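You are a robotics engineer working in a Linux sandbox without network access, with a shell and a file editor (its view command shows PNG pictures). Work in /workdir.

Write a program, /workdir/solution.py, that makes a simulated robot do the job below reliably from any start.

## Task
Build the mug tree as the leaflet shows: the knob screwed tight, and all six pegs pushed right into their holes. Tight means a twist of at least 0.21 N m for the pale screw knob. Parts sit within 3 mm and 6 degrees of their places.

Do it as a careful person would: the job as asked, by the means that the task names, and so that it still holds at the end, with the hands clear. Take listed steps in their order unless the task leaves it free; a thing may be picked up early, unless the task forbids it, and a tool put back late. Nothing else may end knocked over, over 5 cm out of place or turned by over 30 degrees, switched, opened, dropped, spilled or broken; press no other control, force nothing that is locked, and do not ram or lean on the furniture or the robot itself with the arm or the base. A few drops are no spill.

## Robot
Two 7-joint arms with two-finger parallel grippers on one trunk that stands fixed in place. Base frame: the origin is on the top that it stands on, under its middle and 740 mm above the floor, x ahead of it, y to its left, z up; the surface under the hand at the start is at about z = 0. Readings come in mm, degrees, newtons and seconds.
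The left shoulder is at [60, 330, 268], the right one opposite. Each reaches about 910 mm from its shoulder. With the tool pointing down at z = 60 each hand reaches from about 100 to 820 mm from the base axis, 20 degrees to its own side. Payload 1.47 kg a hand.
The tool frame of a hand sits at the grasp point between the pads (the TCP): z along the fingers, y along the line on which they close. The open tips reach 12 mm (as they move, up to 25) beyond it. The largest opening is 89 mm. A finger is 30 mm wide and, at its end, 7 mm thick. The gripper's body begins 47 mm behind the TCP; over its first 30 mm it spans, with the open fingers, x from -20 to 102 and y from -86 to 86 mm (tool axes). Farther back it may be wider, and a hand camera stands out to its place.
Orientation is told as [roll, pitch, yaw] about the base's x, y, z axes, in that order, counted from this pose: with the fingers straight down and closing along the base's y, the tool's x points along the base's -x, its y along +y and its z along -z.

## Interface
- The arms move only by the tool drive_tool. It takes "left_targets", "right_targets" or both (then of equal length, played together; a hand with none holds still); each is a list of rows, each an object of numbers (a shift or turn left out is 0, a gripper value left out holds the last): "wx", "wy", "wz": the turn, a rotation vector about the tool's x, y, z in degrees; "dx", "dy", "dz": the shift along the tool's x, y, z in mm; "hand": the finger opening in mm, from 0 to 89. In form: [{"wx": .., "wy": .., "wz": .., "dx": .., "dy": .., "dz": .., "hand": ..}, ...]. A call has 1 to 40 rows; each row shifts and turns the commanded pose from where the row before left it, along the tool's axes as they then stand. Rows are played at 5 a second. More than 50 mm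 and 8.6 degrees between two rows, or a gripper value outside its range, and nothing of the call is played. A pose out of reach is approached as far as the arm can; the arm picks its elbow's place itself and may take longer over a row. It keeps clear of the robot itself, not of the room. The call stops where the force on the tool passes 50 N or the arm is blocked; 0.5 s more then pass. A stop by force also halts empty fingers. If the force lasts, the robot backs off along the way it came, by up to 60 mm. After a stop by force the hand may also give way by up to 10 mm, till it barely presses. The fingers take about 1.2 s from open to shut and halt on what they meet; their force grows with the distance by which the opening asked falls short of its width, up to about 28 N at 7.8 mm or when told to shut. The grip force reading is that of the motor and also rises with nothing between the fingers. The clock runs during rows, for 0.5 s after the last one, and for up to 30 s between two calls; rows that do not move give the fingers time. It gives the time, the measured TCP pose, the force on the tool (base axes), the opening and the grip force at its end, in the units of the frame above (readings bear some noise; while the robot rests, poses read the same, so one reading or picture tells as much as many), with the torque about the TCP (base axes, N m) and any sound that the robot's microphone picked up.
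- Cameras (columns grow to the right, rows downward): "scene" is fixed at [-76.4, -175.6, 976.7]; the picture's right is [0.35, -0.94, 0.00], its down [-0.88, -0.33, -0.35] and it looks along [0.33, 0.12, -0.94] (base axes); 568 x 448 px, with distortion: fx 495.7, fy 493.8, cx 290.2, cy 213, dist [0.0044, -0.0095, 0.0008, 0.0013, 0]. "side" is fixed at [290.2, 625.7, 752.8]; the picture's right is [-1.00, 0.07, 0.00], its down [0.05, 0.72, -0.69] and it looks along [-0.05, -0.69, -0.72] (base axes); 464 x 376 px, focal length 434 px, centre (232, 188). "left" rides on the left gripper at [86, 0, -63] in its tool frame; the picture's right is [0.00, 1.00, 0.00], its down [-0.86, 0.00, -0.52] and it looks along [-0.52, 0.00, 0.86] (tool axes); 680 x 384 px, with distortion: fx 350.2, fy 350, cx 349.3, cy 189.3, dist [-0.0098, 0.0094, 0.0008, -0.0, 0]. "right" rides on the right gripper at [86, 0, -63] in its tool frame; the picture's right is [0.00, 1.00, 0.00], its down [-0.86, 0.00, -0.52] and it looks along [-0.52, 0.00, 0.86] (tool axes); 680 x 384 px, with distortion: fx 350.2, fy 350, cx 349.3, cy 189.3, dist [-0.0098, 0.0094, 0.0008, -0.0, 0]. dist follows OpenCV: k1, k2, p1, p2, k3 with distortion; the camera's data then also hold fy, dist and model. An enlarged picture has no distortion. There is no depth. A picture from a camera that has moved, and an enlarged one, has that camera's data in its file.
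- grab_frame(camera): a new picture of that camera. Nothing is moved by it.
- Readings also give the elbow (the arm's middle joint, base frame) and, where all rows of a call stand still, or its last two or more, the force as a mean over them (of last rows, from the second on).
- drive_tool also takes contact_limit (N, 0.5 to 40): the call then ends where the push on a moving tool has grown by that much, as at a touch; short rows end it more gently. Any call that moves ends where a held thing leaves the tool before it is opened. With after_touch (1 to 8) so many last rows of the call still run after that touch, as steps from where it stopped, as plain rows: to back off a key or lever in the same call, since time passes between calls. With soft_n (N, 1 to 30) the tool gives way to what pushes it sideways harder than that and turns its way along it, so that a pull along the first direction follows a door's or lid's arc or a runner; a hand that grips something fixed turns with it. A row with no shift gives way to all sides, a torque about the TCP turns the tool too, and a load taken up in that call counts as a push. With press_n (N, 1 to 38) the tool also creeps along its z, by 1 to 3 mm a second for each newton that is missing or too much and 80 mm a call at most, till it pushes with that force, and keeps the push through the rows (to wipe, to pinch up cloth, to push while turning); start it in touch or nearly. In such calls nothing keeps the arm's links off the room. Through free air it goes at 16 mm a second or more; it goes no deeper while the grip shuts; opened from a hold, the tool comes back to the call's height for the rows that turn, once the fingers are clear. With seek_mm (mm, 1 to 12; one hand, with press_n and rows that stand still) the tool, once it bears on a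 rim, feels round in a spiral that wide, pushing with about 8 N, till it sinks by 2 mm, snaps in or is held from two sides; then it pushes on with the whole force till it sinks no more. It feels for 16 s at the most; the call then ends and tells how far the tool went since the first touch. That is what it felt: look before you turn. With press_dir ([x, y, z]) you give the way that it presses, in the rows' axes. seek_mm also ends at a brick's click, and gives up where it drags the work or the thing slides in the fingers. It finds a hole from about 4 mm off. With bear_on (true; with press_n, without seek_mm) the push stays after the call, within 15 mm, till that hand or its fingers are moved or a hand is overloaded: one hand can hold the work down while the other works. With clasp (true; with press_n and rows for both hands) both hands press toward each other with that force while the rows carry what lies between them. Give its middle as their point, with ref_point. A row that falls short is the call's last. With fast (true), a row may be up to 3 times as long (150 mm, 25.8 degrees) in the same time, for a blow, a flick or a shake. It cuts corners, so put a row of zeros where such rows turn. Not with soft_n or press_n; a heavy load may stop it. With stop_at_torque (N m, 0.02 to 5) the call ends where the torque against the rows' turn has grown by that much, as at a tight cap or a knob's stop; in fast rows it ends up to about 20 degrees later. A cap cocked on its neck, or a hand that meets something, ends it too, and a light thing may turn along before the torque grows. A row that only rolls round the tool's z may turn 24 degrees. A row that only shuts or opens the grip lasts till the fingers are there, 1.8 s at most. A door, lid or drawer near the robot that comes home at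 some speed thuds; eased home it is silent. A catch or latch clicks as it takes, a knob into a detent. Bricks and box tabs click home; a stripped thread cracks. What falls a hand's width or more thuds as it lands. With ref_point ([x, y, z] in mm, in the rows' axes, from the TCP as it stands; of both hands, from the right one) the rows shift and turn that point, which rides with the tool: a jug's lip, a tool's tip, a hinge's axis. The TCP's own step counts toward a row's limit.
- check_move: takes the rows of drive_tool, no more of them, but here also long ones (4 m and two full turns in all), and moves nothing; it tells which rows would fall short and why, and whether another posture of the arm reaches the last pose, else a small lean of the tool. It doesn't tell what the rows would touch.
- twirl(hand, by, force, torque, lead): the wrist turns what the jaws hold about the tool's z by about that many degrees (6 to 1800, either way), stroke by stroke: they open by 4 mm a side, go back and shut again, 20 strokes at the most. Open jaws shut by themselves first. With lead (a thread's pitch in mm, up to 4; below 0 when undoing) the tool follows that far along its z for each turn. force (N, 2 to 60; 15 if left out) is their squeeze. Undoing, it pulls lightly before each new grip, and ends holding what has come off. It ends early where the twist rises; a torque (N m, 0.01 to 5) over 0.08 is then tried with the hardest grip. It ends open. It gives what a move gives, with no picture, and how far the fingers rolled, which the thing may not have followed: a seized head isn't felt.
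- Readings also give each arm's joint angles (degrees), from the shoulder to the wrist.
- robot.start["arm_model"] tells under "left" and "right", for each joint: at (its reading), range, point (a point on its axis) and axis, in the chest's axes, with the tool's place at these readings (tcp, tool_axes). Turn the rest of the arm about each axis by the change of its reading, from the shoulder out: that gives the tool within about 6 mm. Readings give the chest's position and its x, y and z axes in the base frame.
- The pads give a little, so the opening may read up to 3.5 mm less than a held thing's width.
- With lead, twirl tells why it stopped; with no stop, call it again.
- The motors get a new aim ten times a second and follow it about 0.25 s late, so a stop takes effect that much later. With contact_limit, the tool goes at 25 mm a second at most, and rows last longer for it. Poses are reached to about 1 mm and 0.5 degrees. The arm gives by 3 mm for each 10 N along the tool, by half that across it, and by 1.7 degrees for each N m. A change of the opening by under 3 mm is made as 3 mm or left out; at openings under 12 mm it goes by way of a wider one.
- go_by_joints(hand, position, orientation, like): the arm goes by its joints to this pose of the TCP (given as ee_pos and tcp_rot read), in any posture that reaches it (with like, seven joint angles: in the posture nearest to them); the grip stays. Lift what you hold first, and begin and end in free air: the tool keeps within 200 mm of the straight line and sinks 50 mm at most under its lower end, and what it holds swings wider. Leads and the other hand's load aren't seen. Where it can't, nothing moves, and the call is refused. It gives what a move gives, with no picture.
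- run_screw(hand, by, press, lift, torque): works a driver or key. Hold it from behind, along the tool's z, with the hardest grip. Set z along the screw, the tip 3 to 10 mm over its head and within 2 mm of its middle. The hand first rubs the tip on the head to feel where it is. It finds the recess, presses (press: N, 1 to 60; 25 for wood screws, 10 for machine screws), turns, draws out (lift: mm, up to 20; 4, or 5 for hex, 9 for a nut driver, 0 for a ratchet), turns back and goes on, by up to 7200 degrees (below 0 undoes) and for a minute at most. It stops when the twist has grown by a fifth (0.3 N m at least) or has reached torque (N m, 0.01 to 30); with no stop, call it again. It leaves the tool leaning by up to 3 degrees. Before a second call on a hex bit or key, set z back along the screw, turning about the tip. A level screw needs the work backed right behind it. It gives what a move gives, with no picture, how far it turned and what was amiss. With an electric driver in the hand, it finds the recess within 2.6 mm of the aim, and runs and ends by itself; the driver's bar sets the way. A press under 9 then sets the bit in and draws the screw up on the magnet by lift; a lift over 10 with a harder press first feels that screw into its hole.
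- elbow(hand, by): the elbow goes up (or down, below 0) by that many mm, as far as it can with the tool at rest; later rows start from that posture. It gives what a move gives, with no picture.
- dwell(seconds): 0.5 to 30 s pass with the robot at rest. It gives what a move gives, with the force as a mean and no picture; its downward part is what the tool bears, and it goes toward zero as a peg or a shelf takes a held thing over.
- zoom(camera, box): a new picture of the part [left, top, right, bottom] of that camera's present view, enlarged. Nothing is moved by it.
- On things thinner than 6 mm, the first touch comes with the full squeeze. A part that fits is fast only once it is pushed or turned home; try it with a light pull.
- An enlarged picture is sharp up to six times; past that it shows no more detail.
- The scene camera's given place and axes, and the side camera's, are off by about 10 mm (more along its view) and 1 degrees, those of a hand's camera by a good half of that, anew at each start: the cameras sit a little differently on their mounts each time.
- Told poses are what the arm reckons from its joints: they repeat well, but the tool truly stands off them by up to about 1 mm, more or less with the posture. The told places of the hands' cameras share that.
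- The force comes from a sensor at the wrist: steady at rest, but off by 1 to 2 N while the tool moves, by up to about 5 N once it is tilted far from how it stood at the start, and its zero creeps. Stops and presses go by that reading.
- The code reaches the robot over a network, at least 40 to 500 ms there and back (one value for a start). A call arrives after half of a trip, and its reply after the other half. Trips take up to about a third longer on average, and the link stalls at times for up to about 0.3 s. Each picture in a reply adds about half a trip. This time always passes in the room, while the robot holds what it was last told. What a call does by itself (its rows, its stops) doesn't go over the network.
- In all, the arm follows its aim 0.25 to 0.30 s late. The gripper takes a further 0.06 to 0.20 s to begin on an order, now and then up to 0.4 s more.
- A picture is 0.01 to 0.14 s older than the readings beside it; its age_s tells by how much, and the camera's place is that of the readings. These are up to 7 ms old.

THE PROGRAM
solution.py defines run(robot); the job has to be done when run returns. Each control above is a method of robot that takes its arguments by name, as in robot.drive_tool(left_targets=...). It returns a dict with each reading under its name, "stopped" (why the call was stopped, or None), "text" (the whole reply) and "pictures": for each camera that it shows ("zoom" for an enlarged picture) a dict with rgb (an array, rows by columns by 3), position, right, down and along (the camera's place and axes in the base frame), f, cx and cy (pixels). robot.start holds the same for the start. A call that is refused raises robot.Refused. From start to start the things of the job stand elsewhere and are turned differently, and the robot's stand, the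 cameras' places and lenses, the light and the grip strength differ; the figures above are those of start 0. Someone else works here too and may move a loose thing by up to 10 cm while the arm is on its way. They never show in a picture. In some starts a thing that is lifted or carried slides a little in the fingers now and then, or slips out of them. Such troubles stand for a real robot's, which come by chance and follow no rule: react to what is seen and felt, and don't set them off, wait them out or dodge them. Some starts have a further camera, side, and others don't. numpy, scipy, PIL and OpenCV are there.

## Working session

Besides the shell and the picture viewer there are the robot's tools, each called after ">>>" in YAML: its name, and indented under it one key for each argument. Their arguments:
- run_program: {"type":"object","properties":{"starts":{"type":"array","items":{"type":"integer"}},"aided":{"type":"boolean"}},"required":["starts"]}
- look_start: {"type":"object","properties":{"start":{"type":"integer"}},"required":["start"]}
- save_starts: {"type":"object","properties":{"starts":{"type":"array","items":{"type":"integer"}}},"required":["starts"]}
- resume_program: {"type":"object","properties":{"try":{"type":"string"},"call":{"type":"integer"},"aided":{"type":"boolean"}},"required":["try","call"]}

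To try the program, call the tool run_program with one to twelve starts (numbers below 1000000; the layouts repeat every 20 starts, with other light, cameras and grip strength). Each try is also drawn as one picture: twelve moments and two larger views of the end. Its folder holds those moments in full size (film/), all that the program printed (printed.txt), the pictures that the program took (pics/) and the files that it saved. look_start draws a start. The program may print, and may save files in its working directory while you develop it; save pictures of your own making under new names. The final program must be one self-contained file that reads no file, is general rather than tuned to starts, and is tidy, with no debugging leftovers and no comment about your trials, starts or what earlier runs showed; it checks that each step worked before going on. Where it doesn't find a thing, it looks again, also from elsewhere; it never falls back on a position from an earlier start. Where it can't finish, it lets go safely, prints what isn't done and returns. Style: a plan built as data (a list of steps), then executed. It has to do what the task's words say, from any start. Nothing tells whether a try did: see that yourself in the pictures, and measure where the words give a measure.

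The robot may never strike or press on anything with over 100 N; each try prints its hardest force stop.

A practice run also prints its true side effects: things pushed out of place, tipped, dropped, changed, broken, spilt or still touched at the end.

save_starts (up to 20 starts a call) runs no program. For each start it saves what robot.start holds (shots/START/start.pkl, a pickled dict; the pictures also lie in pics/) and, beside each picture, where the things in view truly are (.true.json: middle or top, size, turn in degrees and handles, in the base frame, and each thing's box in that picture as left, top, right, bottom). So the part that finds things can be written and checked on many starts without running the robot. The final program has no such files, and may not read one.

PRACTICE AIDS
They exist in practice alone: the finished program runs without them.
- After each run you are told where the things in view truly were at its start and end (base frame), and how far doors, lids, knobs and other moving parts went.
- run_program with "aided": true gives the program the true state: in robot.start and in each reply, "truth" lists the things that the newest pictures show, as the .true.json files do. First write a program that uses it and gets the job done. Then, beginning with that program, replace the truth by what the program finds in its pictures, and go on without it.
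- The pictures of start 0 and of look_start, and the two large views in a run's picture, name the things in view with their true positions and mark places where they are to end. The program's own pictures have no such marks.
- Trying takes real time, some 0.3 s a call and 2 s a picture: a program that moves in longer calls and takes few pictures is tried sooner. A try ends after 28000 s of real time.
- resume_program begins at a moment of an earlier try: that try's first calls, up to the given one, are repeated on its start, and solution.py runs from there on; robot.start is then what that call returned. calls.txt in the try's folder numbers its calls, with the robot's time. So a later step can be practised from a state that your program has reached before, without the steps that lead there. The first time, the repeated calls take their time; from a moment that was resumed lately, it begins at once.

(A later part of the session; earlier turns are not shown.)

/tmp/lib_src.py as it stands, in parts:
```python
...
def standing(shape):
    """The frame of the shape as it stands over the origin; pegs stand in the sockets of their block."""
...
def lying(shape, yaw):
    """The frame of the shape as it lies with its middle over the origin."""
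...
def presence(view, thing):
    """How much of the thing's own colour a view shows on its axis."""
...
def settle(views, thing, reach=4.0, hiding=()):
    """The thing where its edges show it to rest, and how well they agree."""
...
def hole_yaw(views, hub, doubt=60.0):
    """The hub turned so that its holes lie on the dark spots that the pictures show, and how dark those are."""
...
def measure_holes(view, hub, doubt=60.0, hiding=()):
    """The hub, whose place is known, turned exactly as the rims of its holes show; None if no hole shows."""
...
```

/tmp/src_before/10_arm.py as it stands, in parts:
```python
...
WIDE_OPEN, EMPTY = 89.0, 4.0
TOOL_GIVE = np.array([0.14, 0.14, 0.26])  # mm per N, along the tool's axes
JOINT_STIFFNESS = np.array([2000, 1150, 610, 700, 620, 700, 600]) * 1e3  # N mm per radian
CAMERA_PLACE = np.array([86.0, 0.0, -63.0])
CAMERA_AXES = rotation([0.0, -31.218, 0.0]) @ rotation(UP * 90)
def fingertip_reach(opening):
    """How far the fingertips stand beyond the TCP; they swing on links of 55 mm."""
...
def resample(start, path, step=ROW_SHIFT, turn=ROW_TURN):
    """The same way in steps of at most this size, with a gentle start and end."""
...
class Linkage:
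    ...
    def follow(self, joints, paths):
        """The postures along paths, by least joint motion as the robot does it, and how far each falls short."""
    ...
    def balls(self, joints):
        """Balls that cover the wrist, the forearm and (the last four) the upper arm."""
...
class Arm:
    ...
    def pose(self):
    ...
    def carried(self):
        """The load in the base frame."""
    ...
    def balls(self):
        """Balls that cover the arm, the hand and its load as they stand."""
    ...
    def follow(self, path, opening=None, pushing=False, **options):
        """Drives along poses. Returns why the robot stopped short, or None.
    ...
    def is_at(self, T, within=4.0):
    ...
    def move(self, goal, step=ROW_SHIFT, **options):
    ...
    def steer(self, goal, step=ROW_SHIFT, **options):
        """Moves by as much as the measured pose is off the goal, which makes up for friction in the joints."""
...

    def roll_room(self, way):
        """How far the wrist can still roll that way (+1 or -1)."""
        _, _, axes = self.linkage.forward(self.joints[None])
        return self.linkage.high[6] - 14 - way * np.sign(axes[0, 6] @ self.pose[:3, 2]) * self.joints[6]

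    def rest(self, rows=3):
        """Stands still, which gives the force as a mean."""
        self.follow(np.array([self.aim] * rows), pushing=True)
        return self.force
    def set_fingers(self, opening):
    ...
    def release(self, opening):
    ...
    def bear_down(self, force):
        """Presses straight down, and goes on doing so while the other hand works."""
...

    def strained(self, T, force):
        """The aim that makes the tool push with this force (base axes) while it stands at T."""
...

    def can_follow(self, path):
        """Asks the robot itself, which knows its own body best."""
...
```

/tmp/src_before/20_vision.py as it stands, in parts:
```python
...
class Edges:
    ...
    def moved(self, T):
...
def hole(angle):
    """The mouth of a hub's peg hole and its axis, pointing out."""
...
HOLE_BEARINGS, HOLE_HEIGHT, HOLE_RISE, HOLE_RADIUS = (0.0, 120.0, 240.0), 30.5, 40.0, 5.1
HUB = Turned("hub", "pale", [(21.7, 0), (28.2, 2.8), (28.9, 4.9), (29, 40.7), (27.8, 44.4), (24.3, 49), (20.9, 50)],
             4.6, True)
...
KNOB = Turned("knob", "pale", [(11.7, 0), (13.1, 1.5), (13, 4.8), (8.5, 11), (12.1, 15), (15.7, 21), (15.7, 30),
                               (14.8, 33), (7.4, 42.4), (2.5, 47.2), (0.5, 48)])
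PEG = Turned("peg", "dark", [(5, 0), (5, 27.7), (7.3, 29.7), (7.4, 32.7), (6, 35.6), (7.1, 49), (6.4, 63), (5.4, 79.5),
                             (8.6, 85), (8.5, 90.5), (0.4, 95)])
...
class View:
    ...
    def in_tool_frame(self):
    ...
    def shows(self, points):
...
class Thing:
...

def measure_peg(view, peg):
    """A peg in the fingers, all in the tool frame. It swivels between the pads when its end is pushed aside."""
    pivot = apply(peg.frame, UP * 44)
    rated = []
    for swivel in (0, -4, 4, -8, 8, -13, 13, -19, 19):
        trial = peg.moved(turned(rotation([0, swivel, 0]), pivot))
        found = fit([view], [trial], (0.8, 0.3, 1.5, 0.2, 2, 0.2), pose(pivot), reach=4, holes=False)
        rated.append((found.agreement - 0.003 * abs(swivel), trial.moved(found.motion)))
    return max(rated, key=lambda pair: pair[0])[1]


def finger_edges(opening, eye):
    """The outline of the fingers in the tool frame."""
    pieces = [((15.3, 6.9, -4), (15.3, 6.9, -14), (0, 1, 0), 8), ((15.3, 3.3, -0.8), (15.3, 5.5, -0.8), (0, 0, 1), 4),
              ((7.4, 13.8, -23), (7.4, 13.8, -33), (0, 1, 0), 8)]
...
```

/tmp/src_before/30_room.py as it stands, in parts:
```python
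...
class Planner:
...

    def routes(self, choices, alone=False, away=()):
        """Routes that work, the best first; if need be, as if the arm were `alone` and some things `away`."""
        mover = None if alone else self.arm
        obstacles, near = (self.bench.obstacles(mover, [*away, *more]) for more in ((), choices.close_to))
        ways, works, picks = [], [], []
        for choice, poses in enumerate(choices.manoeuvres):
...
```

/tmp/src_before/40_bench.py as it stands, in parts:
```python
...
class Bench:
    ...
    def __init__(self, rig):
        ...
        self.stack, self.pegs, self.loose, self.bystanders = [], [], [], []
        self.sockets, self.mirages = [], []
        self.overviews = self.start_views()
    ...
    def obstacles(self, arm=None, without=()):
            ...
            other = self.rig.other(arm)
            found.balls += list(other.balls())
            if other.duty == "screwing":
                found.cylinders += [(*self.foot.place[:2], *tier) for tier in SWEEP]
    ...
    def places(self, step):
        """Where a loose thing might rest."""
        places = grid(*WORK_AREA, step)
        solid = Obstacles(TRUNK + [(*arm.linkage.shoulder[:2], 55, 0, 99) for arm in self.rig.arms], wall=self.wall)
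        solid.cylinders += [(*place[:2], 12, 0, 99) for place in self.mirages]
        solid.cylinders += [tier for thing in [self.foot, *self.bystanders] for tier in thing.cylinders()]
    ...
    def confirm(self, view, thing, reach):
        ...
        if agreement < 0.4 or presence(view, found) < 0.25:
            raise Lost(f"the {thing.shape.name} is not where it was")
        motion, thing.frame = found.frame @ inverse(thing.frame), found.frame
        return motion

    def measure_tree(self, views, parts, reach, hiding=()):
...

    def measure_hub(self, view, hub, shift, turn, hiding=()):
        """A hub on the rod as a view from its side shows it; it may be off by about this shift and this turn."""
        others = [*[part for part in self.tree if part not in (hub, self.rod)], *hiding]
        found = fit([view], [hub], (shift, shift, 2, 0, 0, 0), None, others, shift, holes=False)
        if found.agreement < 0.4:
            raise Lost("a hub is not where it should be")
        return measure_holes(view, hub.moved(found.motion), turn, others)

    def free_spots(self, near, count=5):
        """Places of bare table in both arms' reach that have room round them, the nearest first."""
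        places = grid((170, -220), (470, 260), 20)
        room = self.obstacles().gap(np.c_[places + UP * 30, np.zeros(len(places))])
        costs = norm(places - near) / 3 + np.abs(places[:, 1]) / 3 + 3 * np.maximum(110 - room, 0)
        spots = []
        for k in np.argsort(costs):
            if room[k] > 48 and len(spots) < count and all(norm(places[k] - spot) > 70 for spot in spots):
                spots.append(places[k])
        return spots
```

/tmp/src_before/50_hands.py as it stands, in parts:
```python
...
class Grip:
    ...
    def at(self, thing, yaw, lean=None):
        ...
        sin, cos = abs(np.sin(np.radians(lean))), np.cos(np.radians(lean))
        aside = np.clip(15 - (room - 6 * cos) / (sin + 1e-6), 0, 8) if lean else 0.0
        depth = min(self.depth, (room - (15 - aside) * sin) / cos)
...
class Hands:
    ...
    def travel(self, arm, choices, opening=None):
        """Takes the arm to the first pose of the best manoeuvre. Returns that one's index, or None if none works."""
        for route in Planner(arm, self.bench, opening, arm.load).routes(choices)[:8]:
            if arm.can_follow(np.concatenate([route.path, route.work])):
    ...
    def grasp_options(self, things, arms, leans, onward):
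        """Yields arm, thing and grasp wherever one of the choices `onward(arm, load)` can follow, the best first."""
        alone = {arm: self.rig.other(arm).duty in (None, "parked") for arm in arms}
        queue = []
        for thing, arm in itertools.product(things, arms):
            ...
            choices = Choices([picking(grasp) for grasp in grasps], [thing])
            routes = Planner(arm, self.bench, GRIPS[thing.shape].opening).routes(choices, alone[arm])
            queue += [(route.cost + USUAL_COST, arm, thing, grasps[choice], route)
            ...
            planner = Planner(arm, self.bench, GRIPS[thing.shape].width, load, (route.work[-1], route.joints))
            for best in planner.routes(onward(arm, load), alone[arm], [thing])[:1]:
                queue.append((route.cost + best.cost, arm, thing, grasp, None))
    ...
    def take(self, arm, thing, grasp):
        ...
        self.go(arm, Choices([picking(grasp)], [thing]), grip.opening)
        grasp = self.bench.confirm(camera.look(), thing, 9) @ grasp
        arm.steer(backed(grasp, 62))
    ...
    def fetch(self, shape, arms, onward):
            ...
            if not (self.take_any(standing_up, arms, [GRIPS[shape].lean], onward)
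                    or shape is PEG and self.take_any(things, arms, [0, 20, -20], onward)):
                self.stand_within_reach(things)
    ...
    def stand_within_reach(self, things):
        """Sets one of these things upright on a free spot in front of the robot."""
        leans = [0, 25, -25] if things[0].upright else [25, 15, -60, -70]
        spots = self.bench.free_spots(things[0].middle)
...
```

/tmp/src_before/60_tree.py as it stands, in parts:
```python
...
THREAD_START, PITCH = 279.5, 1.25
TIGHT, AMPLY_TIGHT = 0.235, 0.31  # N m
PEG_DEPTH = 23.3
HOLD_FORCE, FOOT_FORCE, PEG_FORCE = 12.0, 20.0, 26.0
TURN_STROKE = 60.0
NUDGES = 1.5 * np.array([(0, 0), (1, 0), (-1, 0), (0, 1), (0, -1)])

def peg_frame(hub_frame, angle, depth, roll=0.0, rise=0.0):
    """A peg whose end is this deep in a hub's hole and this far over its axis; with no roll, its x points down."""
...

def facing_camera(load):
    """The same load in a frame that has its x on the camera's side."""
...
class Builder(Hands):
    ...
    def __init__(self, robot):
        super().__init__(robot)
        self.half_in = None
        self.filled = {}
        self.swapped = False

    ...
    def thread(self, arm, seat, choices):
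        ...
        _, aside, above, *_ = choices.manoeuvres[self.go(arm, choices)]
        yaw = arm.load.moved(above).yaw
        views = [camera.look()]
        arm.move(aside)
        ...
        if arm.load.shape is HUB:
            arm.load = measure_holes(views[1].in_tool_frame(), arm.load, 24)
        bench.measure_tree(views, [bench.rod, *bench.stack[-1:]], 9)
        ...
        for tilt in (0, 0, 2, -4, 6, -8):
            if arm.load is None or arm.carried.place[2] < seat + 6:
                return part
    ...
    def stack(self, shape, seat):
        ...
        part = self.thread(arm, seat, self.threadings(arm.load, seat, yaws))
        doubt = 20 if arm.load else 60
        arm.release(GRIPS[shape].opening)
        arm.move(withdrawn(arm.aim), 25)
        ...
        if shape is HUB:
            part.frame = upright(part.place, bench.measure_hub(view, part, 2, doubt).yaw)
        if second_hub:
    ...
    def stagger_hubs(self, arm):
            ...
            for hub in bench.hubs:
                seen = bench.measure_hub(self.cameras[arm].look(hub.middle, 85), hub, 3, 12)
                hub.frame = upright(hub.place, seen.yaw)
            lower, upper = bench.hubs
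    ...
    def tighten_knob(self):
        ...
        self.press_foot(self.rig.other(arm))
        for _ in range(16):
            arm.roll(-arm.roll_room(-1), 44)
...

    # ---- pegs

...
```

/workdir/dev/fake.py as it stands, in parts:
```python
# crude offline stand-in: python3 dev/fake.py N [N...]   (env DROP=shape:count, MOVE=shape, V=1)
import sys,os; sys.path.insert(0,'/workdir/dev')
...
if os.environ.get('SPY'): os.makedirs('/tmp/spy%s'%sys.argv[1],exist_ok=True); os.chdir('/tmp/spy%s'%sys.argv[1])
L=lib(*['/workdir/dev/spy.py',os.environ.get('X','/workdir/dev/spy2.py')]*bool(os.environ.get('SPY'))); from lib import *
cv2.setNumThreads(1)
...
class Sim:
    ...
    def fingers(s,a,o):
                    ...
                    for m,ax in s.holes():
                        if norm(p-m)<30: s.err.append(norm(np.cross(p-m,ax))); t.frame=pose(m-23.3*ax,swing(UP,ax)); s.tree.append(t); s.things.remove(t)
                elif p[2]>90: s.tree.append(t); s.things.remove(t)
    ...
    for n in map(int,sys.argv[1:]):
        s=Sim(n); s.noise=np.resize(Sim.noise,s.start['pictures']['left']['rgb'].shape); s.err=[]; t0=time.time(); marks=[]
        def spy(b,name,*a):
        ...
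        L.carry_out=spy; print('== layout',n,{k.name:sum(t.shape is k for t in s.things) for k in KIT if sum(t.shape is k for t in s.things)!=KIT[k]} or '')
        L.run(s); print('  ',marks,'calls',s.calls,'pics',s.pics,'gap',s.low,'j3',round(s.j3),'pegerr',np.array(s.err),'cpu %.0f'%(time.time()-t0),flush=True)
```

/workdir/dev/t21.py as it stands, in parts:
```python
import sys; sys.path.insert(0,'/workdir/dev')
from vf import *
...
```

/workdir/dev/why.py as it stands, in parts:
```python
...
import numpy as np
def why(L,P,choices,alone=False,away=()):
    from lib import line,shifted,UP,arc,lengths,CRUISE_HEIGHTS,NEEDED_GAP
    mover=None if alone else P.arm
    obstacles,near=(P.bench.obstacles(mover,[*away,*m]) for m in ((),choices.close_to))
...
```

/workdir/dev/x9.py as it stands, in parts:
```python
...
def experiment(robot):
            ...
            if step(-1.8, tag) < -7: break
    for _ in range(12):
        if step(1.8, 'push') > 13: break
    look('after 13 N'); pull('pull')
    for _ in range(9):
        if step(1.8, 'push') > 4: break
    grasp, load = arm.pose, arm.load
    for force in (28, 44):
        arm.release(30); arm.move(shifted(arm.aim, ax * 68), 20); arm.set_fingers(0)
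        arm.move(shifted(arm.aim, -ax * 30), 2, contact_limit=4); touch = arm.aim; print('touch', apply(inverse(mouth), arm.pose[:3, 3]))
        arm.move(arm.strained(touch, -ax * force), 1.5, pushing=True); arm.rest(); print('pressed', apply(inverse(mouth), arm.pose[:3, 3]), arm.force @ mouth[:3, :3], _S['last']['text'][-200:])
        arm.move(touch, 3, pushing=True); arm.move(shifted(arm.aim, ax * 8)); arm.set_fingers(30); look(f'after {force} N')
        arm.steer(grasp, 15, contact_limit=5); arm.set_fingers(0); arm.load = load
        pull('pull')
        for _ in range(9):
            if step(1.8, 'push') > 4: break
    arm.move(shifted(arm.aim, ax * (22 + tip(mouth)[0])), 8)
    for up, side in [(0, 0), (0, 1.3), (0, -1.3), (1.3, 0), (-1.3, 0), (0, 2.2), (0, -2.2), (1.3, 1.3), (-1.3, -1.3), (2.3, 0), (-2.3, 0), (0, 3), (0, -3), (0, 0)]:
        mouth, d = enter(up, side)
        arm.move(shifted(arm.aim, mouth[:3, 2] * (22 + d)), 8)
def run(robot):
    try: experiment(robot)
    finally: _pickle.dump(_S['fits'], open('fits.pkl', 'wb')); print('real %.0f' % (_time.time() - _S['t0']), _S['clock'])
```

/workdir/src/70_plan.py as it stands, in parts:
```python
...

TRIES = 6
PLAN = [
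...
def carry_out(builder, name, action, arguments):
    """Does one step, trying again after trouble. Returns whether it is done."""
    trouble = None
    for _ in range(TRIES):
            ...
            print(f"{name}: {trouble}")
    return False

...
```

```bash
cd /workdir; cat > dev/ed.py <<'EOF'
def sub(f, a, b, n=1):
    s=open(f).read(); assert s.count(a)>=1, (f,a); assert n!=1 or s.count(a)==1,(f,a,s.count(a)); open(f,'w').write(s.replace(a,b))
def cut(f, a, b, new):
    s=open(f).read(); i=s.index(a); j=s.index(b,i) if b else len(s); open(f,'w').write(s[:i]+new+s[j:])
EOF
python3 - <<'EOF'
import sys; sys.path.insert(0,'dev')
from ed import *
# ---- arm
cut('src/10_arm.py','    def roll_room(','    def rest(','''    def roll_room(self, way):
        """How far the tool can still roll that way (+1 or -1) before the wrist nears its end."""
        path = np.array([self.aim @ upright(0, way * angle) for angle in range(0, 361, 10)])
        wrist = np.abs(self.linkage.follow(self.joints, path[None])[0][0, :, 6])
        beyond = (wrist[1:] > self.linkage.high[6] - 12) & (np.diff(wrist) >= 0)
        return 10.0 * np.argmax(np.r_[beyond, True])

''')
cut('src/10_arm.py','    def strained(','    def can_follow(','')
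cut('src/10_arm.py','TOOL_GIVE =','CAMERA_PLACE =','')

# ---- vision
cut('src/20_vision.py','def measure_peg(','def finger_edges(','''def measure_peg(view, peg):
    """A peg in the fingers, all in the tool frame. It may have slid, or swivelled as its end was pushed aside."""
    pivot = apply(peg.frame, UP * 44)
    starts = [(swivel, 1.0) for swivel in (0, -4, 4, -8, 8, -13, 13, -19, 19)] + [(0, 3.5), (-7, 3.5), (7, 3.5)]
    rated = []
    for swivel, slide in starts:
        trial = peg.moved(turned(rotation([0, swivel, 0]), pivot))
        spread = (0.8 * slide, 0.3, 1.5 * slide, 0.2, 2, 0.2)
        found = fit([view], [trial], spread, pose(pivot), reach=4 * slide, holes=False)
        rated.append((found.agreement - 0.003 * abs(swivel) - 0.02 * slide, trial.moved(found.motion)))
    return max(rated, key=lambda pair: pair[0])[1]


''')

# ---- room
sub('src/30_room.py','''    def routes(self, choices, alone=False, away=()):
        """Routes that work, the best first; if need be, as if the arm were `alone` and some things `away`."""
        mover = None if alone else self.arm
        obstacles, near = (self.bench.obstacles(mover, [*away, *more]) for more in ((), choices.close_to))
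''','''    def routes(self, choices, away=()):
        """Routes that work, the best first; if need be, as if some things were `away`."""
        obstacles, near = (self.bench.obstacles(self.arm, [*away, *more]) for more in ((), choices.close_to))
''')

# ---- bench
sub('src/40_bench.py','self.sockets, self.mirages = [], []','self.sockets, self.misses = [], []')
sub('src/40_bench.py','''            found.balls += list(other.balls())
''','''            found.balls += [*other.balls(), (*other.linkage.shoulder, 120)]
''')
sub('src/40_bench.py','''        """Where a loose thing might rest."""
''','''        """Where a loose thing might rest: not in anything solid, nor where two close looks have shown nothing."""
''')
sub('src/40_bench.py','''[(*place[:2], 12, 0, 99) for place in self.mirages]''','''[(*a[:2], 12, 0, 99) for a, b in itertools.combinations(self.misses, 2) if norm(a - b) < 12]''')
sub('src/40_bench.py','''            raise Lost(f"the {thing.shape.name} is not where it was")
        motion, thing.frame = found.frame @ inverse(thing.frame), found.frame
        return motion
''','''            self.misses.append(thing.middle)
            raise Lost(f"the {thing.shape.name} is not where it was")
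        motion, thing.frame = found.frame @ inverse(thing.frame), found.frame
        return motion

    def inspect(self, view, thing):
        """As confirm, for the first close view, which also tells which way the thing lies or where its holes are."""
        if not thing.upright:
            end_for_end = thing.moved(turned(rotation(UP * 180), thing.middle))
            if settle([view], end_for_end, 9)[1] > max(settle([view], thing, 9)[1] + 0.08, 0.5):
                thing.frame = end_for_end.frame
                raise Misjudged(f"the {thing.shape.name} lies the other way round")
        motion = self.confirm(view, thing, 9)
        if thing.shape is HUB and thing.upright:
            seen, darkness = hole_yaw([view], thing)
            if darkness > 0.3:
                error, thing.frame = wrap(seen.yaw - thing.yaw, 120), seen.frame
                if abs(error) > 12 and self.hubs:
                    raise Misjudged("the hub's holes lie otherwise than it seemed")
        return motion
''')
cut('src/40_bench.py','    def measure_hub(','    def free_spots(','''    def measure_hub(self, view, hub, shift, turn, hiding=()):
        """A hub on the rod as a view from its side shows it; it may be off by about this shift and this turn.

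        Returns None if none of its holes shows.
        """
        others = [*[part for part in self.tree if part not in (hub, self.rod)], *hiding]
        found = fit([view], [hub], (shift, shift, 2, 0, 0, 0), None, others, shift, holes=False)
        if found.agreement < 0.4:
            raise Lost("a hub is not where it should be")
        return measure_holes(view, hub.moved(found.motion), turn, others)

    def measure_seated_peg(self, view, peg):
        """How far a peg stands out of the place that it should have in its hole; None if it is not there."""
        found = fit([view], [peg], (1, 1, 5, 2, 2, 0), peg.frame, self.tree, 9, holes=False)
        seen = peg.moved(found.motion)
        return (seen.place - peg.place) @ peg.axis if found.agreement + presence(view, seen) > 0.7 else None

''')

# ---- hands
sub('src/50_hands.py','(sin + 1e-6), 0, 8)','(sin + 1e-6), 0, 11)')
sub('src/50_hands.py','''        alone = {arm: self.rig.other(arm).duty in (None, "parked") for arm in arms}
''','''        for arm in arms:
            self.park(self.rig.other(arm))
''')
sub('src/50_hands.py','.routes(choices, alone[arm])','.routes(choices)')
sub('src/50_hands.py','onward(arm, load), alone[arm], [thing])','onward(arm, load), [thing])')
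sub('src/50_hands.py','self.bench.confirm(camera.look(), thing, 9) @ grasp','self.bench.inspect(camera.look(), thing) @ grasp')
sub('src/50_hands.py','[0, 20, -20], onward)','[0, 20, -20, -42, -55], onward)')
sub('src/50_hands.py','leans = [0, 25, -25] if','leans = [0, 25, -25, -50] if')
EOF
cat > /tmp/new60.py <<'EOF'
    # ---- pegs

    def insertions(self, load, hub_frames, angles, costs):
        """Ways to bring a peg into any of these holes; best with the fingers over and under it."""
        load = facing_camera(load)
        rolls = np.array([90, -90, 70, -70, 110, -110, 45, -45, 0] if load.axis[2] < -0.6 else [])
        manoeuvres = [[peg_frame(frame, angle, depth, roll) @ inverse(load.frame) for depth in (-30, PEG_DEPTH, -55)]
                      for frame, angle in zip(hub_frames, angles) for roll in rolls]
        return Choices(manoeuvres, self.bench.stack[:-1], np.add.outer(costs, np.abs(np.abs(rolls) - 90) / 10).ravel())

    def present_hole(self, arm, hub, load):
        """Has the other hand turn the tree till a free hole of this hub is in the arm's reach, and hold it."""
        bench, holder = self.bench, self.rig.other(arm)
        fresh = holder.duty != "holding"
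        if fresh:
            self.reach_for_knob(holder, "holding")
        options = [(angle, turn) for angle in HOLE_BEARINGS if (hub, angle) not in self.filled
                   for turn in range(0, 300, 20) if abs(wrap(hub.yaw + angle - turn - self.bearing_to(arm))) < 80]
        angles, turns = np.array(options).T
        frames = [hub.frame @ upright(0, -turn) for turn in turns]
        choices = self.insertions(load, frames, angles, 2 * (turns > 0) + turns / 30)
        routes = Planner(arm, bench, GRIPS[PEG].width, load).routes(choices, away=bench.pegs)
        if not routes:
            raise NoWay("no hole can be reached")
        angle, turn = options[routes[0].choice * len(options) // len(choices.manoeuvres)]
        if turn or fresh:
            self.turn_tree(holder, turn)
        return angle

    def turn_tree(self, arm, angle):
        """Turns the tree on the table by its knob, the way that tightens it, and then holds it down."""
        bench, other = self.bench, self.rig.other(arm)
        if Obstacles([(*bench.foot.place[:2], 112, 110, 450)]).gap(other.balls()).min() < 5:
            self.park(other)
        arm.set_fingers(GRIPS[KNOB].opening)
        arm.steer(self.over_knob(arm))
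        strokes = int(np.ceil(angle / TURN_STROKE))
        for _ in range(strokes):
            arm.roll(-angle / strokes, 46)
            arm.roll(angle / strokes, 0, 8)
        bench.move_tree(turned(rotation(-UP * angle), bench.foot.place))
        if abs(arm.set_fingers(0) - GRIPS[KNOB].width) > 4:
            raise Lost("the knob is not in the fingers")
        arm.bear_down(HOLD_FORCE)

    def take_peg(self, hub):
        """Gets a peg into one hand and a free hole of this hub into its reach. Returns the arm and the hole."""
        arm = self.carrier(PEG)
        if arm:
            return arm, self.present_hole(arm, hub, arm.load)
        pegs = [thing for thing in self.bench.loose if thing.shape is PEG]
        if not pegs:
            raise Lost("no peg is to be seen")
        arm = self.hand_for(np.mean([peg.place for peg in pegs], 0))
        self.stand_off(arm)
        if arm.crooked:
            self.park(arm)
        lean = 0 if any(peg.upright for peg in pegs) else -42
        model = Thing(PEG, standing(PEG) if lean == 0 else lying(PEG, 0))
        angle = self.present_hole(arm, hub, model.moved(inverse(GRIPS[PEG].at(model, 0, lean))))
        return self.fetch(PEG, [arm], lambda _, load: self.insertions(load, [hub.frame], [angle], [0])), angle

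    def sight_hole(self, arm, hub, angle, shift, turn):
        """Sees the peg in the fingers and the hub, and returns the hub's frame. The tree is taken to go with it."""
        camera = self.cameras[arm]
        arm.load = measure_peg(camera.look(apply(arm.carried.frame, UP * 18), 50).in_tool_frame(), arm.load)
        view = camera.look(apply(hub.frame, heading(angle) * 15 + UP * 25), 80)
        seen = self.bench.measure_hub(view, hub, shift, turn, [arm.carried])
        if seen is None:
            raise Lost("the hole is not to be seen")
        level = np.array([1, 1, 0])
        self.bench.move_tree(upright(seen.place * level, seen.yaw) @ inverse(upright(hub.place * level, hub.yaw)))
        return seen.frame

    @staticmethod
    def push_in(arm, mouth, roll):
        """Scoops the peg's end into the hole that has this frame and pushes it home. Returns whether it got there."""
        def depth():
            return (mouth[:3, 3] - arm.carried.place) @ axis

        axis = mouth[:3, 2]
        path = np.array([mouth @ upright([-rise, 0, -deep], roll) @ inverse(arm.load.frame) for deep, rise in SCOOP])
        arm.steer(path[0], 10)
        free = arm.force
        arm.follow(resample(arm.aim, arm.aim @ inverse(arm.pose) @ path, 1.5), contact_limit=7, pushing=True)
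        for beyond in (3.5, 6.5) if depth() > 9 else ():
            stopped = arm.move(shifted(arm.aim, -axis * (PEG_DEPTH + beyond - depth())), 3, contact_limit=13, pushing=True)
            if (stopped or (arm.force - free) @ axis > 3) and -3 < depth() - PEG_DEPTH < 5:
                return True
        arm.move(shifted(arm.aim, axis * (30 + depth())), 8)
        return False

    def fit_peg(self, level):
        """Takes a peg and pushes it right into a free hole of the lower (0) or the upper (1) hub."""
        hub = self.bench.hubs[level]
        arm, angle = self.take_peg(hub)
        arm.load = facing_camera(arm.load)
        choices = self.insertions(arm.load, [hub.frame], [angle], [0])
        start = choices.manoeuvres[self.go(arm, choices)][0] @ arm.load.frame
        roll = bearing((inverse(peg_frame(hub.frame, angle, 0)) @ start)[:3, 0])
        for nudge in NUDGES:
            lined_up = peg_frame(self.sight_hole(arm, hub, angle, 8, 60), angle, -22, roll) @ inverse(arm.load.frame)
            if not arm.is_at(lined_up, 30):
                raise Misjudged("the peg and its hole are far out of line")
            arm.steer(lined_up, 10)
            seen = self.sight_hole(arm, hub, angle, 2, 4)
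            if self.push_in(arm, peg_frame(seen, angle, 0) @ pose([*nudge, 0]), roll):
                break
        else:
            raise Trouble("the peg does not go into its hole")
        arm.release(GRIPS[PEG].opening)
        arm.move(backed(arm.aim, 75), 20)
        peg = Thing(PEG, peg_frame(seen, angle, PEG_DEPTH))
        proud = self.bench.measure_seated_peg(self.cameras[arm].look(apply(peg.frame, UP * 50), 110), peg)
        if proud is None:
            raise Lost("the peg is not in its hole")
        self.bench.pegs.append(peg)
        self.filled.append((hub, angle))
        if proud > 3:
            self.press_head(arm, peg, proud)

    @staticmethod
    def press_head(arm, peg, proud):
        """Presses on the head of a peg that stands proud, with the shut fingertips."""
        start = arm.aim
        home = pose_with(UP * fingertip_reach(0), apply(peg.frame, UP * PEG.height), start[:3, :3])
        arm.move(shifted(home, peg.axis * (proud + 15)))
        arm.set_fingers(0)
        arm.steer(shifted(home, -peg.axis * 6), 3, contact_limit=15)
        arm.move(shifted(home, peg.axis * 25), 10)

    # ---- trouble and the end

    def recover(self, troubles):
        """Gets ready to try a step again after these troubles."""
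        trouble, dead_ends = troubles[-1], sum(isinstance(trouble, NoWay) for trouble in troubles)
        if isinstance(trouble, Misjudged):
            return
        for arm in self.rig.arms:
            self.stand_off(arm)
        if isinstance(trouble, NoWay):
            self.swapped ^= len(self.bench.stack) == 5
            if dead_ends > 1:
                self.empty_hands()
        if isinstance(trouble, Lost):
            self.survey()

    def empty_hands(self):
        for arm in self.rig.arms:
            if arm.load:
                self.set_down(arm, self.bench.free_spots(arm.carried.middle))

    def withdraw(self):
        """Lets go of the tree, sets down what is still held, and takes both hands away."""
        for arm in self.rig.arms:
            self.stand_off(arm)
        self.empty_hands()
        for arm in self.rig.arms:
            self.park(arm)
EOF
python3 - <<'EOF'
import sys; sys.path.insert(0,'/workdir/dev')
from ed import *
f='/workdir/src/60_tree.py'
cut(f,'    # ---- pegs',None,open('/tmp/new60.py').read())
cut(f,'TIGHT, AMPLY_TIGHT','TURN_STROKE','''TIGHT, AMPLY_TIGHT = 0.27, 0.38  # N m
PEG_DEPTH = 22.0
SCOOP = [(-7, -3), (-3, -2.8), (-1, 0), (0.5, 1.5), (6, 1), (14, 0)]  # depth and rise of a peg's end on its way in
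HOLD_FORCE, FOOT_FORCE = 12.0, 20.0
''')
cut(f,'def peg_frame(','def facing_camera','''def peg_frame(hub_frame, angle, depth, roll=0.0):
    """A peg whose end is this deep in a hub's hole; with no roll, its x points down."""
    mouth = hub_frame @ upright(0, angle) @ pose(hole(0.0)[0], rotation([0, 90 - HOLE_RISE, 0]))
    return mouth @ upright(-UP * depth, roll)


''')
sub(f,'''        self.half_in = None
        self.filled = {}
''','''        self.filled = []
''')
sub(f,'measure_holes(views[1].in_tool_frame(), arm.load, 24)','measure_holes(views[1].in_tool_frame(), arm.load) or arm.load')
sub(f,'''        yaw = arm.load.moved(above).yaw
        views''','''        yaw = arm.load.moved(above).yaw
        views''')
sub(f,'seat + 6:','seat + 12:')
sub(f,'''        doubt = 20 if arm.load else 60
''','')
sub(f,'''part.frame = upright(part.place, bench.measure_hub(view, part, 2, doubt).yaw)''','''part.frame = upright(part.place, (bench.measure_hub(view, part, 2, 60) or part).yaw)''')
sub(f,'''                seen = bench.measure_hub(self.cameras[arm].look(hub.middle, 85), hub, 3, 12)
''','''                seen = bench.measure_hub(self.cameras[arm].look(hub.middle, 85), hub, 3, 60) or hub
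''')
cut(f,'        for _ in range(16):','    # ---- pegs','''        for _ in range(12):
            arm.roll(-arm.roll_room(-1), 44)
            before, room = arm.aim[2, 3], arm.roll_room(1)
            stopped = arm.roll(room, 0, lead=PITCH, stop_at_torque=0.12)
            height = max(knob.place[2] + arm.aim[2, 3] - before, SEATS["knob"])
            knob.frame = upright(self.bench.foot.place + UP * height)
            if stopped and "torque" in stopped and self.twist(arm) >= TIGHT:
                knob.frame = upright(self.bench.foot.place + UP * SEATS["knob"])
                self.stand_off(arm)
                self.stand_off(self.rig.other(arm))
                self.swapped = False
                return
        raise Trouble("the knob does not get tight")

    @staticmethod
    def twist(arm):
        """Takes a new grip and turns by little steps till the twist is ample or the pads slip. Returns the twist."""
        arm.roll(-min(90, arm.roll_room(-1)), 44)
        zero, most = arm.twist, 0.0
        for _ in range(9):
            arm.roll(6, 0, 2.5, pushing=True)
            most = max(most, arm.twist - zero)
            if most > AMPLY_TIGHT:
                break
        return most

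''')
f='/workdir/src/70_plan.py'
sub(f,'TRIES = 6','TRIES = 8')
cut(f,'    trouble = None','    return False','''    troubles = []
    while len(troubles) < TRIES:
        try:
            if troubles:
                builder.recover(troubles)
            action(builder, *arguments)
            return True
        except Trouble as trouble:
            troubles.append(trouble)
            print(f"{name}: {trouble}")
''')
EOF
cd /workdir; dev/lg.sh 017_start2 0 9999 | grep -n "twist\|tighten_knob" | head -60
```

```text
194: 289.0 PIC 33 right tighten_knob>over_knob>look
195: 289.0 fit#52 tighten_knob>over_knob>measure_tree v[33] ['hub', 'collar', 'knob'] d[-0.5 1.1 -2.3] r[0. 0. 0.] -> [175.8 29.3 197.7] yaw-16.6 ag0.90 n260
196: 291.1 r tighten_knob>steer n1 p[176.1 28.5 313.4] F[0.3 0. 0.2] tw0.00 o55.0 
200: 303.8 l tighten_knob>press_foot>bear_down n2 {'press_n': 20.0, 'press_dir': [-0.83, 0.0, 0.56], 'bear_on': True} p[223. 74.3 44.6] F[-2.3 1.5 23.4] tw0.50 o61.4 
201: 308.9 r tighten_knob>roll n14 p[176. 28.6 313.6] F[0.3 -0.1 0.] tw0.00 o44.5 
202: 313.9 r tighten_knob>roll n15 t0.12 p[175.8 28.9 312.5] F[0.6 -0.8 2.6] tw0.02 o31.4 
203: 318.4 r tighten_knob>roll n15 p[175.6 28.5 311.8] F[0.2 -0.5 0.1] tw-0.01 o43.5 
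204: 324.2 r tighten_knob>roll n15 t0.12 p[176. 28.5 310.8] F[0.5 -0.3 0.2] tw0.01 o30.7 
205: 328.6 r tighten_knob>roll n15 p[176.3 28.5 310.5] F[0.3 -0.2 0.1] tw0.01 o43.5 
206: 333.3 r tighten_knob>roll n15 t0.12 p[176. 28.9 309.8] F[0.3 -0.6 2.5] tw0.02 o30.1 
207: 337.7 r tighten_knob>roll n15 p[176. 28.6 309.2] F[0.3 -0.2 0.1] tw-0.01 o44.2 
208: 343.6 r tighten_knob>roll n15 t0.12 p[175.9 28.6 308.2] F[0.1 -0.6 0.2] tw-0.02 o30.7 
209: 348.1 r tighten_knob>roll n15 p[176. 28.5 307.4] F[0.4 -0.3 0.2] tw0.01 o43.5 
210: 353.1 r tighten_knob>roll n15 t0.12 p[175.9 28.9 306.6] F[0.5 -0.5 0.3] tw-0.02 o31.4 
211: 357.6 r tighten_knob>roll n15 p[176.4 28.5 306.4] F[0.1 0.2 0.3] tw-0.01 o43.5 
212: 362.6 r tighten_knob>roll n15 t0.12 p[175.9 28.7 305.4] F[0.4 -0.3 0.2] tw0.05 o30.4 
213: 367.1 r tighten_knob>roll n15 p[175.8 28.4 304.9] F[0.5 -0.2 0.2] tw0.00 o44.2 
214: 369.3 r tighten_knob>roll n15 t0.12 p[175.6 28.6 304.9] F[0.1 0.6 0.1] tw-0.14 o30.1 row 3 TORQUE
215: 371.4 r tighten_knob>roll n3 p[175.5 28.4 304.7] F[0.3 -0.2 0.1] tw0.01 o44.2 
216: 373.4 r tighten_knob>roll n15 t0.12 p[175.8 28.3 304.6] F[0.8 -0.3 0.3] tw-0.20 o30.1 row 3 TORQUE
217: 375.3 r tighten_knob>roll n2 p[175.5 28.2 304.6] F[0.3 -0.2 0.2] tw0.00 o44.2 
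218: 377.4 r tighten_knob>roll n15 t0.12 p[175.7 28.1 304.6] F[0.8 0. 0.1] tw-0.20 o30.1 row 3 TORQUE
219: 379.2 r tighten_knob>roll n2 p[175.4 28. 304.6] F[0.2 -0.1 0.3] tw0.00 o44.2 
220: 381.3 r tighten_knob>roll n15 t0.12 p[175.6 28.1 304.7] F[0.6 0.1 0.4] tw-0.19 o30.1 row 3 TORQUE
221: 383.2 r tighten_knob>roll n2 p[175.4 28. 304.6] F[0.3 -0.4 0.2] tw0.00 o44.2 
222: 385.1 r tighten_knob>roll n15 t0.12 p[175.5 27.9 304.7] F[0.5 0.3 0.2] tw-0.17 o30.1 row 3 TORQUE
223: 387.0 r tighten_knob>roll n2 p[175.5 27.9 304.7] F[0.2 -0.2 0.1] tw0.01 o44.2 
224: 388.8 r tighten_knob>roll n15 t0.12 p[175.4 27.9 304.8] F[0.4 -0.1 -0.2] tw-0.19 o30.1 row 3 TORQUE
225: 390.6 r tighten_knob>roll n2 p[175.3 27.9 304.9] F[0.2 -0.2 0.1] tw0.00 o44.2 
226: 392.7 r tighten_knob>roll n15 t0.12 p[175.3 27.9 304.9] F[-0.2 0. 0.1] tw-0.16 o30.1 row 3 TORQUE
227: 394.6 r tighten_knob>roll n2 p[175.2 27.8 304.9] F[0.2 -0.2 0.2] tw0.01 o44.2 
228: 396.6 r tighten_knob>roll n15 t0.12 p[175.2 27.8 304.9] F[0.2 0.2 0.2] tw-0.16 o30.1 row 3 TORQUE
229: 398.5 r tighten_knob>roll n2 p[175.2 27.7 304.9] F[0.3 -0.1 0.1] tw0.01 o44.2 
230: 400.5 r tighten_knob>roll n15 t0.12 p[175.1 27.6 304.9] F[0.4 -0.6 0.4] tw-0.20 o30.1 row 3 TORQUE
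231: 402.4 r tighten_knob>roll n2 p[174.9 27.6 304.9] F[0.2 -0.2 0.2] tw0.01 o44.2 
232: 404.5 r tighten_knob>roll n15 t0.12 p[175. 27.5 305.] F[0.2 0.1 0.2] tw-0.18 o30.1 row 3 TORQUE
244: 427.8 PIC 35 left tighten_knob>over_knob>look
245: 427.8 fit#54 tighten_knob>over_knob>measure_tree v[35] ['hub', 'collar', 'knob'] d[0.1 -0.5 -0.2] r[0. 0. 0.] -> [175.6 28.9 199.8] yaw-16.6 ag0.80 n259
246: 430.0 l tighten_knob>steer n1 p[175.7 28.5 307.5] F[-0.3 -0.2 -0.7] tw0.02 o54.7 
250: 443.7 r tighten_knob>press_foot>bear_down n2 {'press_n': 20.0, 'press_dir': [-0.93, -0.0, 0.38], 'bear_on': True} p[191.1 -38. 42.4] F[-0.1 -2. 19.] tw-0.10 o61.1 
251: 448.3 l tighten_knob>roll n16 p[175.2 28.6 307.3] F[-0.1 -0.3 -0.5] tw0.01 o43.5 
252: 450.4 l tighten_knob>roll n13 t0.12 p[175.4 28.8 307.4] F[-0.1 0.3 -0.4] tw-0.17 o30.1 row 3 TORQUE
253: 452.4 l tighten_knob>roll n3 p[175.2 28.8 307.8] F[-0.3 -0.4 -0.5] tw-0.00 o44.2 
254: 454.6 l tighten_knob>roll n15 t0.12 p[175.6 29.3 307.3] F[0.3 0.6 -0.5] tw-0.14 o31.4 row 3 TORQUE
255: 456.4 l tighten_knob>roll n2 p[175.5 29.4 307.1] F[-0.4 -0.5 -0.5] tw0.01 o43.5 
256: 458.5 l tighten_knob>roll n15 t0.12 p[175.7 29.2 307.2] F[0.7 0.8 -0.5] tw-0.18 o30.1 row 3 TORQUE
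257: 460.4 l tighten_knob>roll n2 p[175.5 29.3 307.1] F[-0.1 -0.5 -0.5] tw0.01 o44.2 
258: 462.4 l tighten_knob>roll n15 t0.12 p[175.5 29.3 307.2] F[-0.1 0.5 -0.1] tw-0.34 o30.4 row 3 TORQUE
259: 464.3 l tighten_knob>roll n2 p[175.6 29.4 307.2] F[0.2 -0.4 -0.3] tw0.01 o44.2 
260: 466.3 l tighten_knob>roll n15 t0.12 p[175.1 29.4 307.2] F[0.3 0.6 -0.2] tw-0.33 o30.4 row 3 TORQUE
261: 468.2 l tighten_knob>roll n2 p[175.3 29.4 307.2] F[-0.4 -0.5 -0.6] tw0.01 o44.2 
262: 470.3 l tighten_knob>roll n15 t0.12 p[174.7 29.6 307.2] F[0.1 0.4 -0.5] tw-0.37 o30.4 row 3 TORQUE
263: 472.1 l tighten_knob>roll n2 p[174.6 29.5 307.1] F[0. -0.4 -0.5] tw0.01 o44.2 
264: 474.3 l tighten_knob>roll n15 t0.12 p[174.4 29.6 307.1] F[-0.7 -0.2 -0.4] tw-0.24 o30.1 row 3 TORQUE
265: 476.1 l tighten_knob>roll n2 p[174.5 29.8 307.1] F[0.1 -0.2 -0.3] tw0.01 o44.2 
266: 478.2 l tighten_knob>roll n15 t0.12 p[174.3 29.7 307.1] F[0.2 0.4 -0.5] tw-0.26 o30.1 row 3 TORQUE
267: 480.1 l tighten_knob>roll n2 p[174.4 29.9 307.] F[-0.2 -0.5 -0.7] tw0.01 o44.2 
268: 482.1 l tighten_knob>roll n15 t0.12 p[174.2 29.7 307.1] F[0. 0.3 -0.3] tw-0.25 o30.1 row 3 TORQUE
269: 484.0 l tighten_knob>roll n2 p[174.2 29.7 307.1] F[-0.2 -0.4 -0.5] tw0.01 o44.2 
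270: 486.2 l tighten_knob>roll n15 t0.12 p[174.1 29.9 307.1] F[0.1 0.3 -0.7] tw-0.22 o30.1 row 3 TORQUE
```

```bash
cd /workdir; for r in 017_start2 017_start12 017_start3; do echo == $r; dev/lg.sh $r 0 9999 | grep "twist" | awk '{printf "%s:%s:%s ", $1, substr($3,index($3,"twist")+6), $(NF-1)} END{print ""}' | cut -c1-900; done; cat runs/017_start2/printed.txt; ls runs/017_start2 | grep -v "^v[0-9]"
```

```text
== 017_start2
560.2:roll:tw0.01 561.8:rest:tw0.01 564.1:roll:tw0.13 565.8:rest:tw0.07 567.4:roll:tw0.17 569.0:rest:tw0.10 570.7:roll:tw0.22 572.4:rest:tw0.14 574.0:roll:tw0.26 575.6:rest:tw0.20 577.3:roll:tw0.35 578.9:rest:tw0.18 580.6:roll:tw0.41 582.2:rest:tw0.18 583.8:roll:tw0.48 585.6:rest:tw0.33 
== 017_start12
724.1:roll:tw0.00 725.5:rest:tw0.01 727.4:roll:tw0.21 728.7:rest:tw0.17 730.0:roll:tw0.24 731.3:rest:tw0.22 732.6:roll:tw0.36 734.0:rest:tw0.27 735.3:roll:tw0.43 736.6:rest:tw0.34 
== 017_start3
407.0:roll:tw-0.01 408.2:rest:tw-0.01 410.1:roll:tw0.19 411.3:rest:tw0.16 412.6:roll:tw0.15 413.8:rest:tw-0.07 415.1:roll:tw0.34 416.4:rest:tw0.16 417.6:roll:tw0.46 418.9:rest:tw0.24 420.1:roll:tw0.32 421.4:rest:tw0.17 422.7:roll:tw0.27 423.9:rest:tw0.27 425.2:roll:tw0.16 426.4:rest:tw0.03 427.7:roll:tw0.09 428.9:rest:tw-0.05 430.2:roll:tw0.22 431.4:rest:tw0.18 
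knob tight: the knob does not get tight
knob tight: the knob does not get tight
upper peg 1: the peg does not go into its hole
The mug tree is built.
[36, 88, 134, 185, 235, 289, 592, 670, 743, 820, 931, 1004, 1080, 1092] real 7293 cpu 50
calls.txt
film
film.png
fits.pkl
log.txt
pics
printed.txt
solution.py
start.pkl
```

```bash
cd /workdir; python3 - <<'EOF'
import sys; sys.path.insert(0,'/workdir/dev')
from ed import *
f='dev/fake.py'
sub(f,'23.3','22',0)
sub(f,"os.environ.get('X','/workdir/dev/spy2.py')]*bool(os.environ.get('SPY')))","*os.environ.get('X','').split()]*bool(os.environ.get('SPY')))")
sub(f,"s.err.append(norm(np.cross(p-m,ax)));","s.err.append(norm(np.cross(p-m,ax))); s.rolls.append(round(float(np.degrees(np.arcsin(abs(a['T'][2,1])/.767)))));")
sub(f,"s.err=[]; t0","s.err=[]; s.rolls=[]; t0")
sub(f,"'pegerr',np.array(s.err),","'err',np.round(max(s.err+[0]),1),'rolls',s.rolls,")
sub(f,"np.arcsin(abs(a['T'][2,1])/.767)","np.arcsin(min(1,abs(a['T'][2,1])/.766))")
f='dev/why.py'
sub(f,"alone=False,away=()","away=()"); sub(f,"mover=None if alone else P.arm","mover=P.arm")
EOF
time dev/fall.sh 1 2 3 4 0 5
```

```text
== layout 1 
   [28, 65, 102, 138, 170, 215, 314, 356, 404, 447, 477, 526, 575, 587] calls 350 pics 81 gap (5.4, 'left ball6 t=151') j3 97 err 0.2 rolls [90, 89, 89, 90, 70, 70] cpu 47
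== layout 2 
   [28, 65, 101, 138, 171, 216, 317, 367, 414, 458, 499, 543, 588, 599] calls 355 pics 82 gap (5.5, 'left ball6 t=152') j3 78 err 0.1 rolls [88, 90, 90, 90, 90, 90] cpu 44
== layout 3 
   [28, 67, 103, 139, 173, 218, 315, 360, 411, 454, 497, 542, 585, 594] calls 358 pics 82 gap (-28.2, 'right ball29 t=210') j3 82 err 0.2 rolls [70, 89, 89, 88, 88, 88] cpu 46
== layout 4 
   SHORT left [ 175.  -102.7  -26.9  128.2  -50.5  145.   -79. ] [[4.3]]
   SHORT left [ 175.  -103.   -26.6  128.1  -50.4  145.6  -86.4] [[11.7]]
   SHORT left [ 175.  -103.1  -26.5  128.   -50.4  145.7  -94.3] [[13.7]]
   SHORT left [ 175.  -103.1  -26.4  128.   -50.4  145.8 -102.2] [[14.3]]
   SHORT left [ 175.  -103.1  -26.4  128.   -50.4  145.8 -110.2] [[14.5]]
   SHORT left [ 175.  -103.1  -26.4  128.   -50.4  145.8 -118.2] [[14.5]]
   SHORT left [ 175.  -103.1  -26.4  128.1  -50.4  145.7 -126.2] [[14.5]]
   SHORT left [ 175.  -103.1  -26.5  128.1  -50.4  145.7 -134.2] [[14.5]]
   SHORT left [ 175.  -103.6  -25.9  127.9  -50.4  146.5 -141.3] [[10.6]]
   SHORT left [ 175.  -103.7  -25.8  127.9  -50.3  146.7 -149.1] [[13.5]]
   SHORT left [ 175.  -103.7  -25.7  127.9  -50.3  146.8 -157. ] [[14.4]]
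   SHORT left [ 175.  -102.4  -26.7  127.8  -50.2  145.2 -158.7] [[7.4]]
   [28, 65, 101, 134, 165, 237, 335, 377, 425, 471, 498, 542, 587, 598] calls 360 pics 84 gap (5.5, 'left ball15 t=146') j3 101 err 0.2 rolls [90, 89, 89, 90, 90, 90] cpu 53
== layout 0 
      8 knob onto its thread: the knob is out of reach
NOT DONE from knob onto its thread
   [28, 66, 104, 152, 187, 191, 191] calls 114 pics 30 gap (5.5, 'left ball17 t=168') j3 41 err 0 rolls [] cpu 36
== layout 5 
   [28, 67, 103, 139, 200, 274, 373, 420, 464, 509, 539, 587, 635, 644] calls 383 pics 87 gap (5.5, 'right ball6 t=180') j3 116 err 0.2 rolls [88, 88, 90, 90, 90, 90] cpu 71
real	2m52.883s
user	4m57.626s
sys	0m1.314s
```

```bash
cd /workdir; time dev/fall.sh 6 7 8 9 10 11 12 13 14 15 16 17 18 19 | awk '/SHORT/{n++; if(n>2) next} /==/{n=0} {print}'
```

```text
== layout 6 
   [28, 66, 102, 139, 171, 242, 341, 390, 433, 477, 515, 560, 603, 612] calls 371 pics 85 gap (4.6, 'right ball21 t=370') j3 71 err 0.2 rolls [90, 90, 87, 89, 90, 90] cpu 64
== layout 7 
lower peg 1: the right arm finds no way
   [30, 68, 103, 149, 179, 217, 316, 366, 413, 459, 497, 547, 590, 594] calls 357 pics 84 gap (5.5, 'left ball8 t=160') j3 108 err 0.2 rolls [89, 88, 70, 90, 70, 70] cpu 48
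== layout 8 
   [28, 66, 104, 139, 171, 243, 343, 385, 430, 473, 504, 551, 596, 605] calls 364 pics 84 gap (5.5, 'left ball6 t=152') j3 89 err 0.2 rolls [89, 89, 89, 89, 88, 90] cpu 54
== layout 9 
      8 upper peg 3: the hole is not to be seen
Not done: upper peg 3
   [28, 65, 102, 139, 172, 243, 345, 387, 435, 478, 518, 562, 831, 851] calls 512 pics 132 gap (5.5, 'left ball6 t=153') j3 161 err 0.4 rolls [89, 90, 89, 88, 90] cpu 72
== layout 10 
   [28, 64, 102, 139, 171, 245, 346, 391, 438, 482, 521, 566, 611, 620] calls 370 pics 85 gap (5.4, 'left ball15 t=152') j3 120 err 0.2 rolls [90, 89, 90, 90, 90, 90] cpu 54
== layout 11 
   [28, 64, 103, 152, 217, 261, 361, 409, 453, 499, 542, 590, 638, 648] calls 381 pics 87 gap (5.5, 'right ball17 t=198') j3 85 err 0.2 rolls [90, 90, 88, 88, 90, 88] cpu 60
== layout 12 
   [28, 65, 102, 139, 171, 216, 319, 362, 407, 451, 492, 535, 579, 589] calls 353 pics 82 gap (5.5, 'right ball15 t=153') j3 88 err 0.2 rolls [90, 89, 88, 90, 88, 90] cpu 48
== layout 13 
   [29, 68, 105, 140, 171, 215, 314, 359, 406, 453, 494, 539, 587, 596] calls 353 pics 82 gap (5.5, 'left ball15 t=152') j3 103 err 0.2 rolls [90, 70, 90, 88, 88, 88] cpu 50
== layout 14 
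      8 knob onto its thread: the knob is out of reach
NOT DONE from knob onto its thread
   [19, 55, 92, 139, 170, 170, 170] calls 106 pics 28 gap (5.5, 'right ball17 t=150') j3 69 err 0 rolls [] cpu 24
== layout 15 
   [28, 65, 102, 151, 187, 231, 337, 383, 427, 471, 510, 555, 599, 608] calls 364 pics 84 gap (5.5, 'right ball6 t=168') j3 110 err 0.2 rolls [88, 88, 90, 88, 70, 88] cpu 47
== layout 16 
   [28, 65, 103, 138, 175, 219, 318, 364, 403, 448, 488, 534, 578, 587] calls 351 pics 82 gap (5.4, 'right ball15 t=155') j3 87 err 0.1 rolls [90, 90, 90, 90, 90, 90] cpu 48
== layout 17 
      8 knob onto its thread: the knob is out of reach
NOT DONE from knob onto its thread
   [28, 66, 102, 138, 171, 175, 175] calls 106 pics 28 gap (5.5, 'left ball6 t=152') j3 47 err 0 rolls [] cpu 34
== layout 18 
   [28, 66, 102, 150, 182, 218, 316, 357, 403, 453, 496, 544, 592, 603] calls 361 pics 84 gap (5.5, 'left ball15 t=163') j3 125 err 0.2 rolls [90, 70, 90, 90, 89, 90] cpu 48
== layout 19 
      8 knob onto its thread: the knob has not caught its thread
NOT DONE from knob onto its thread
   [28, 66, 102, 138, 171, 309, 322] calls 226 pics 47 gap (5.5, 'left ball6 t=152') j3 52 err 0 rolls [] cpu 21
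real	5m45.160s
user	11m10.514s
sys	0m3.169s
```

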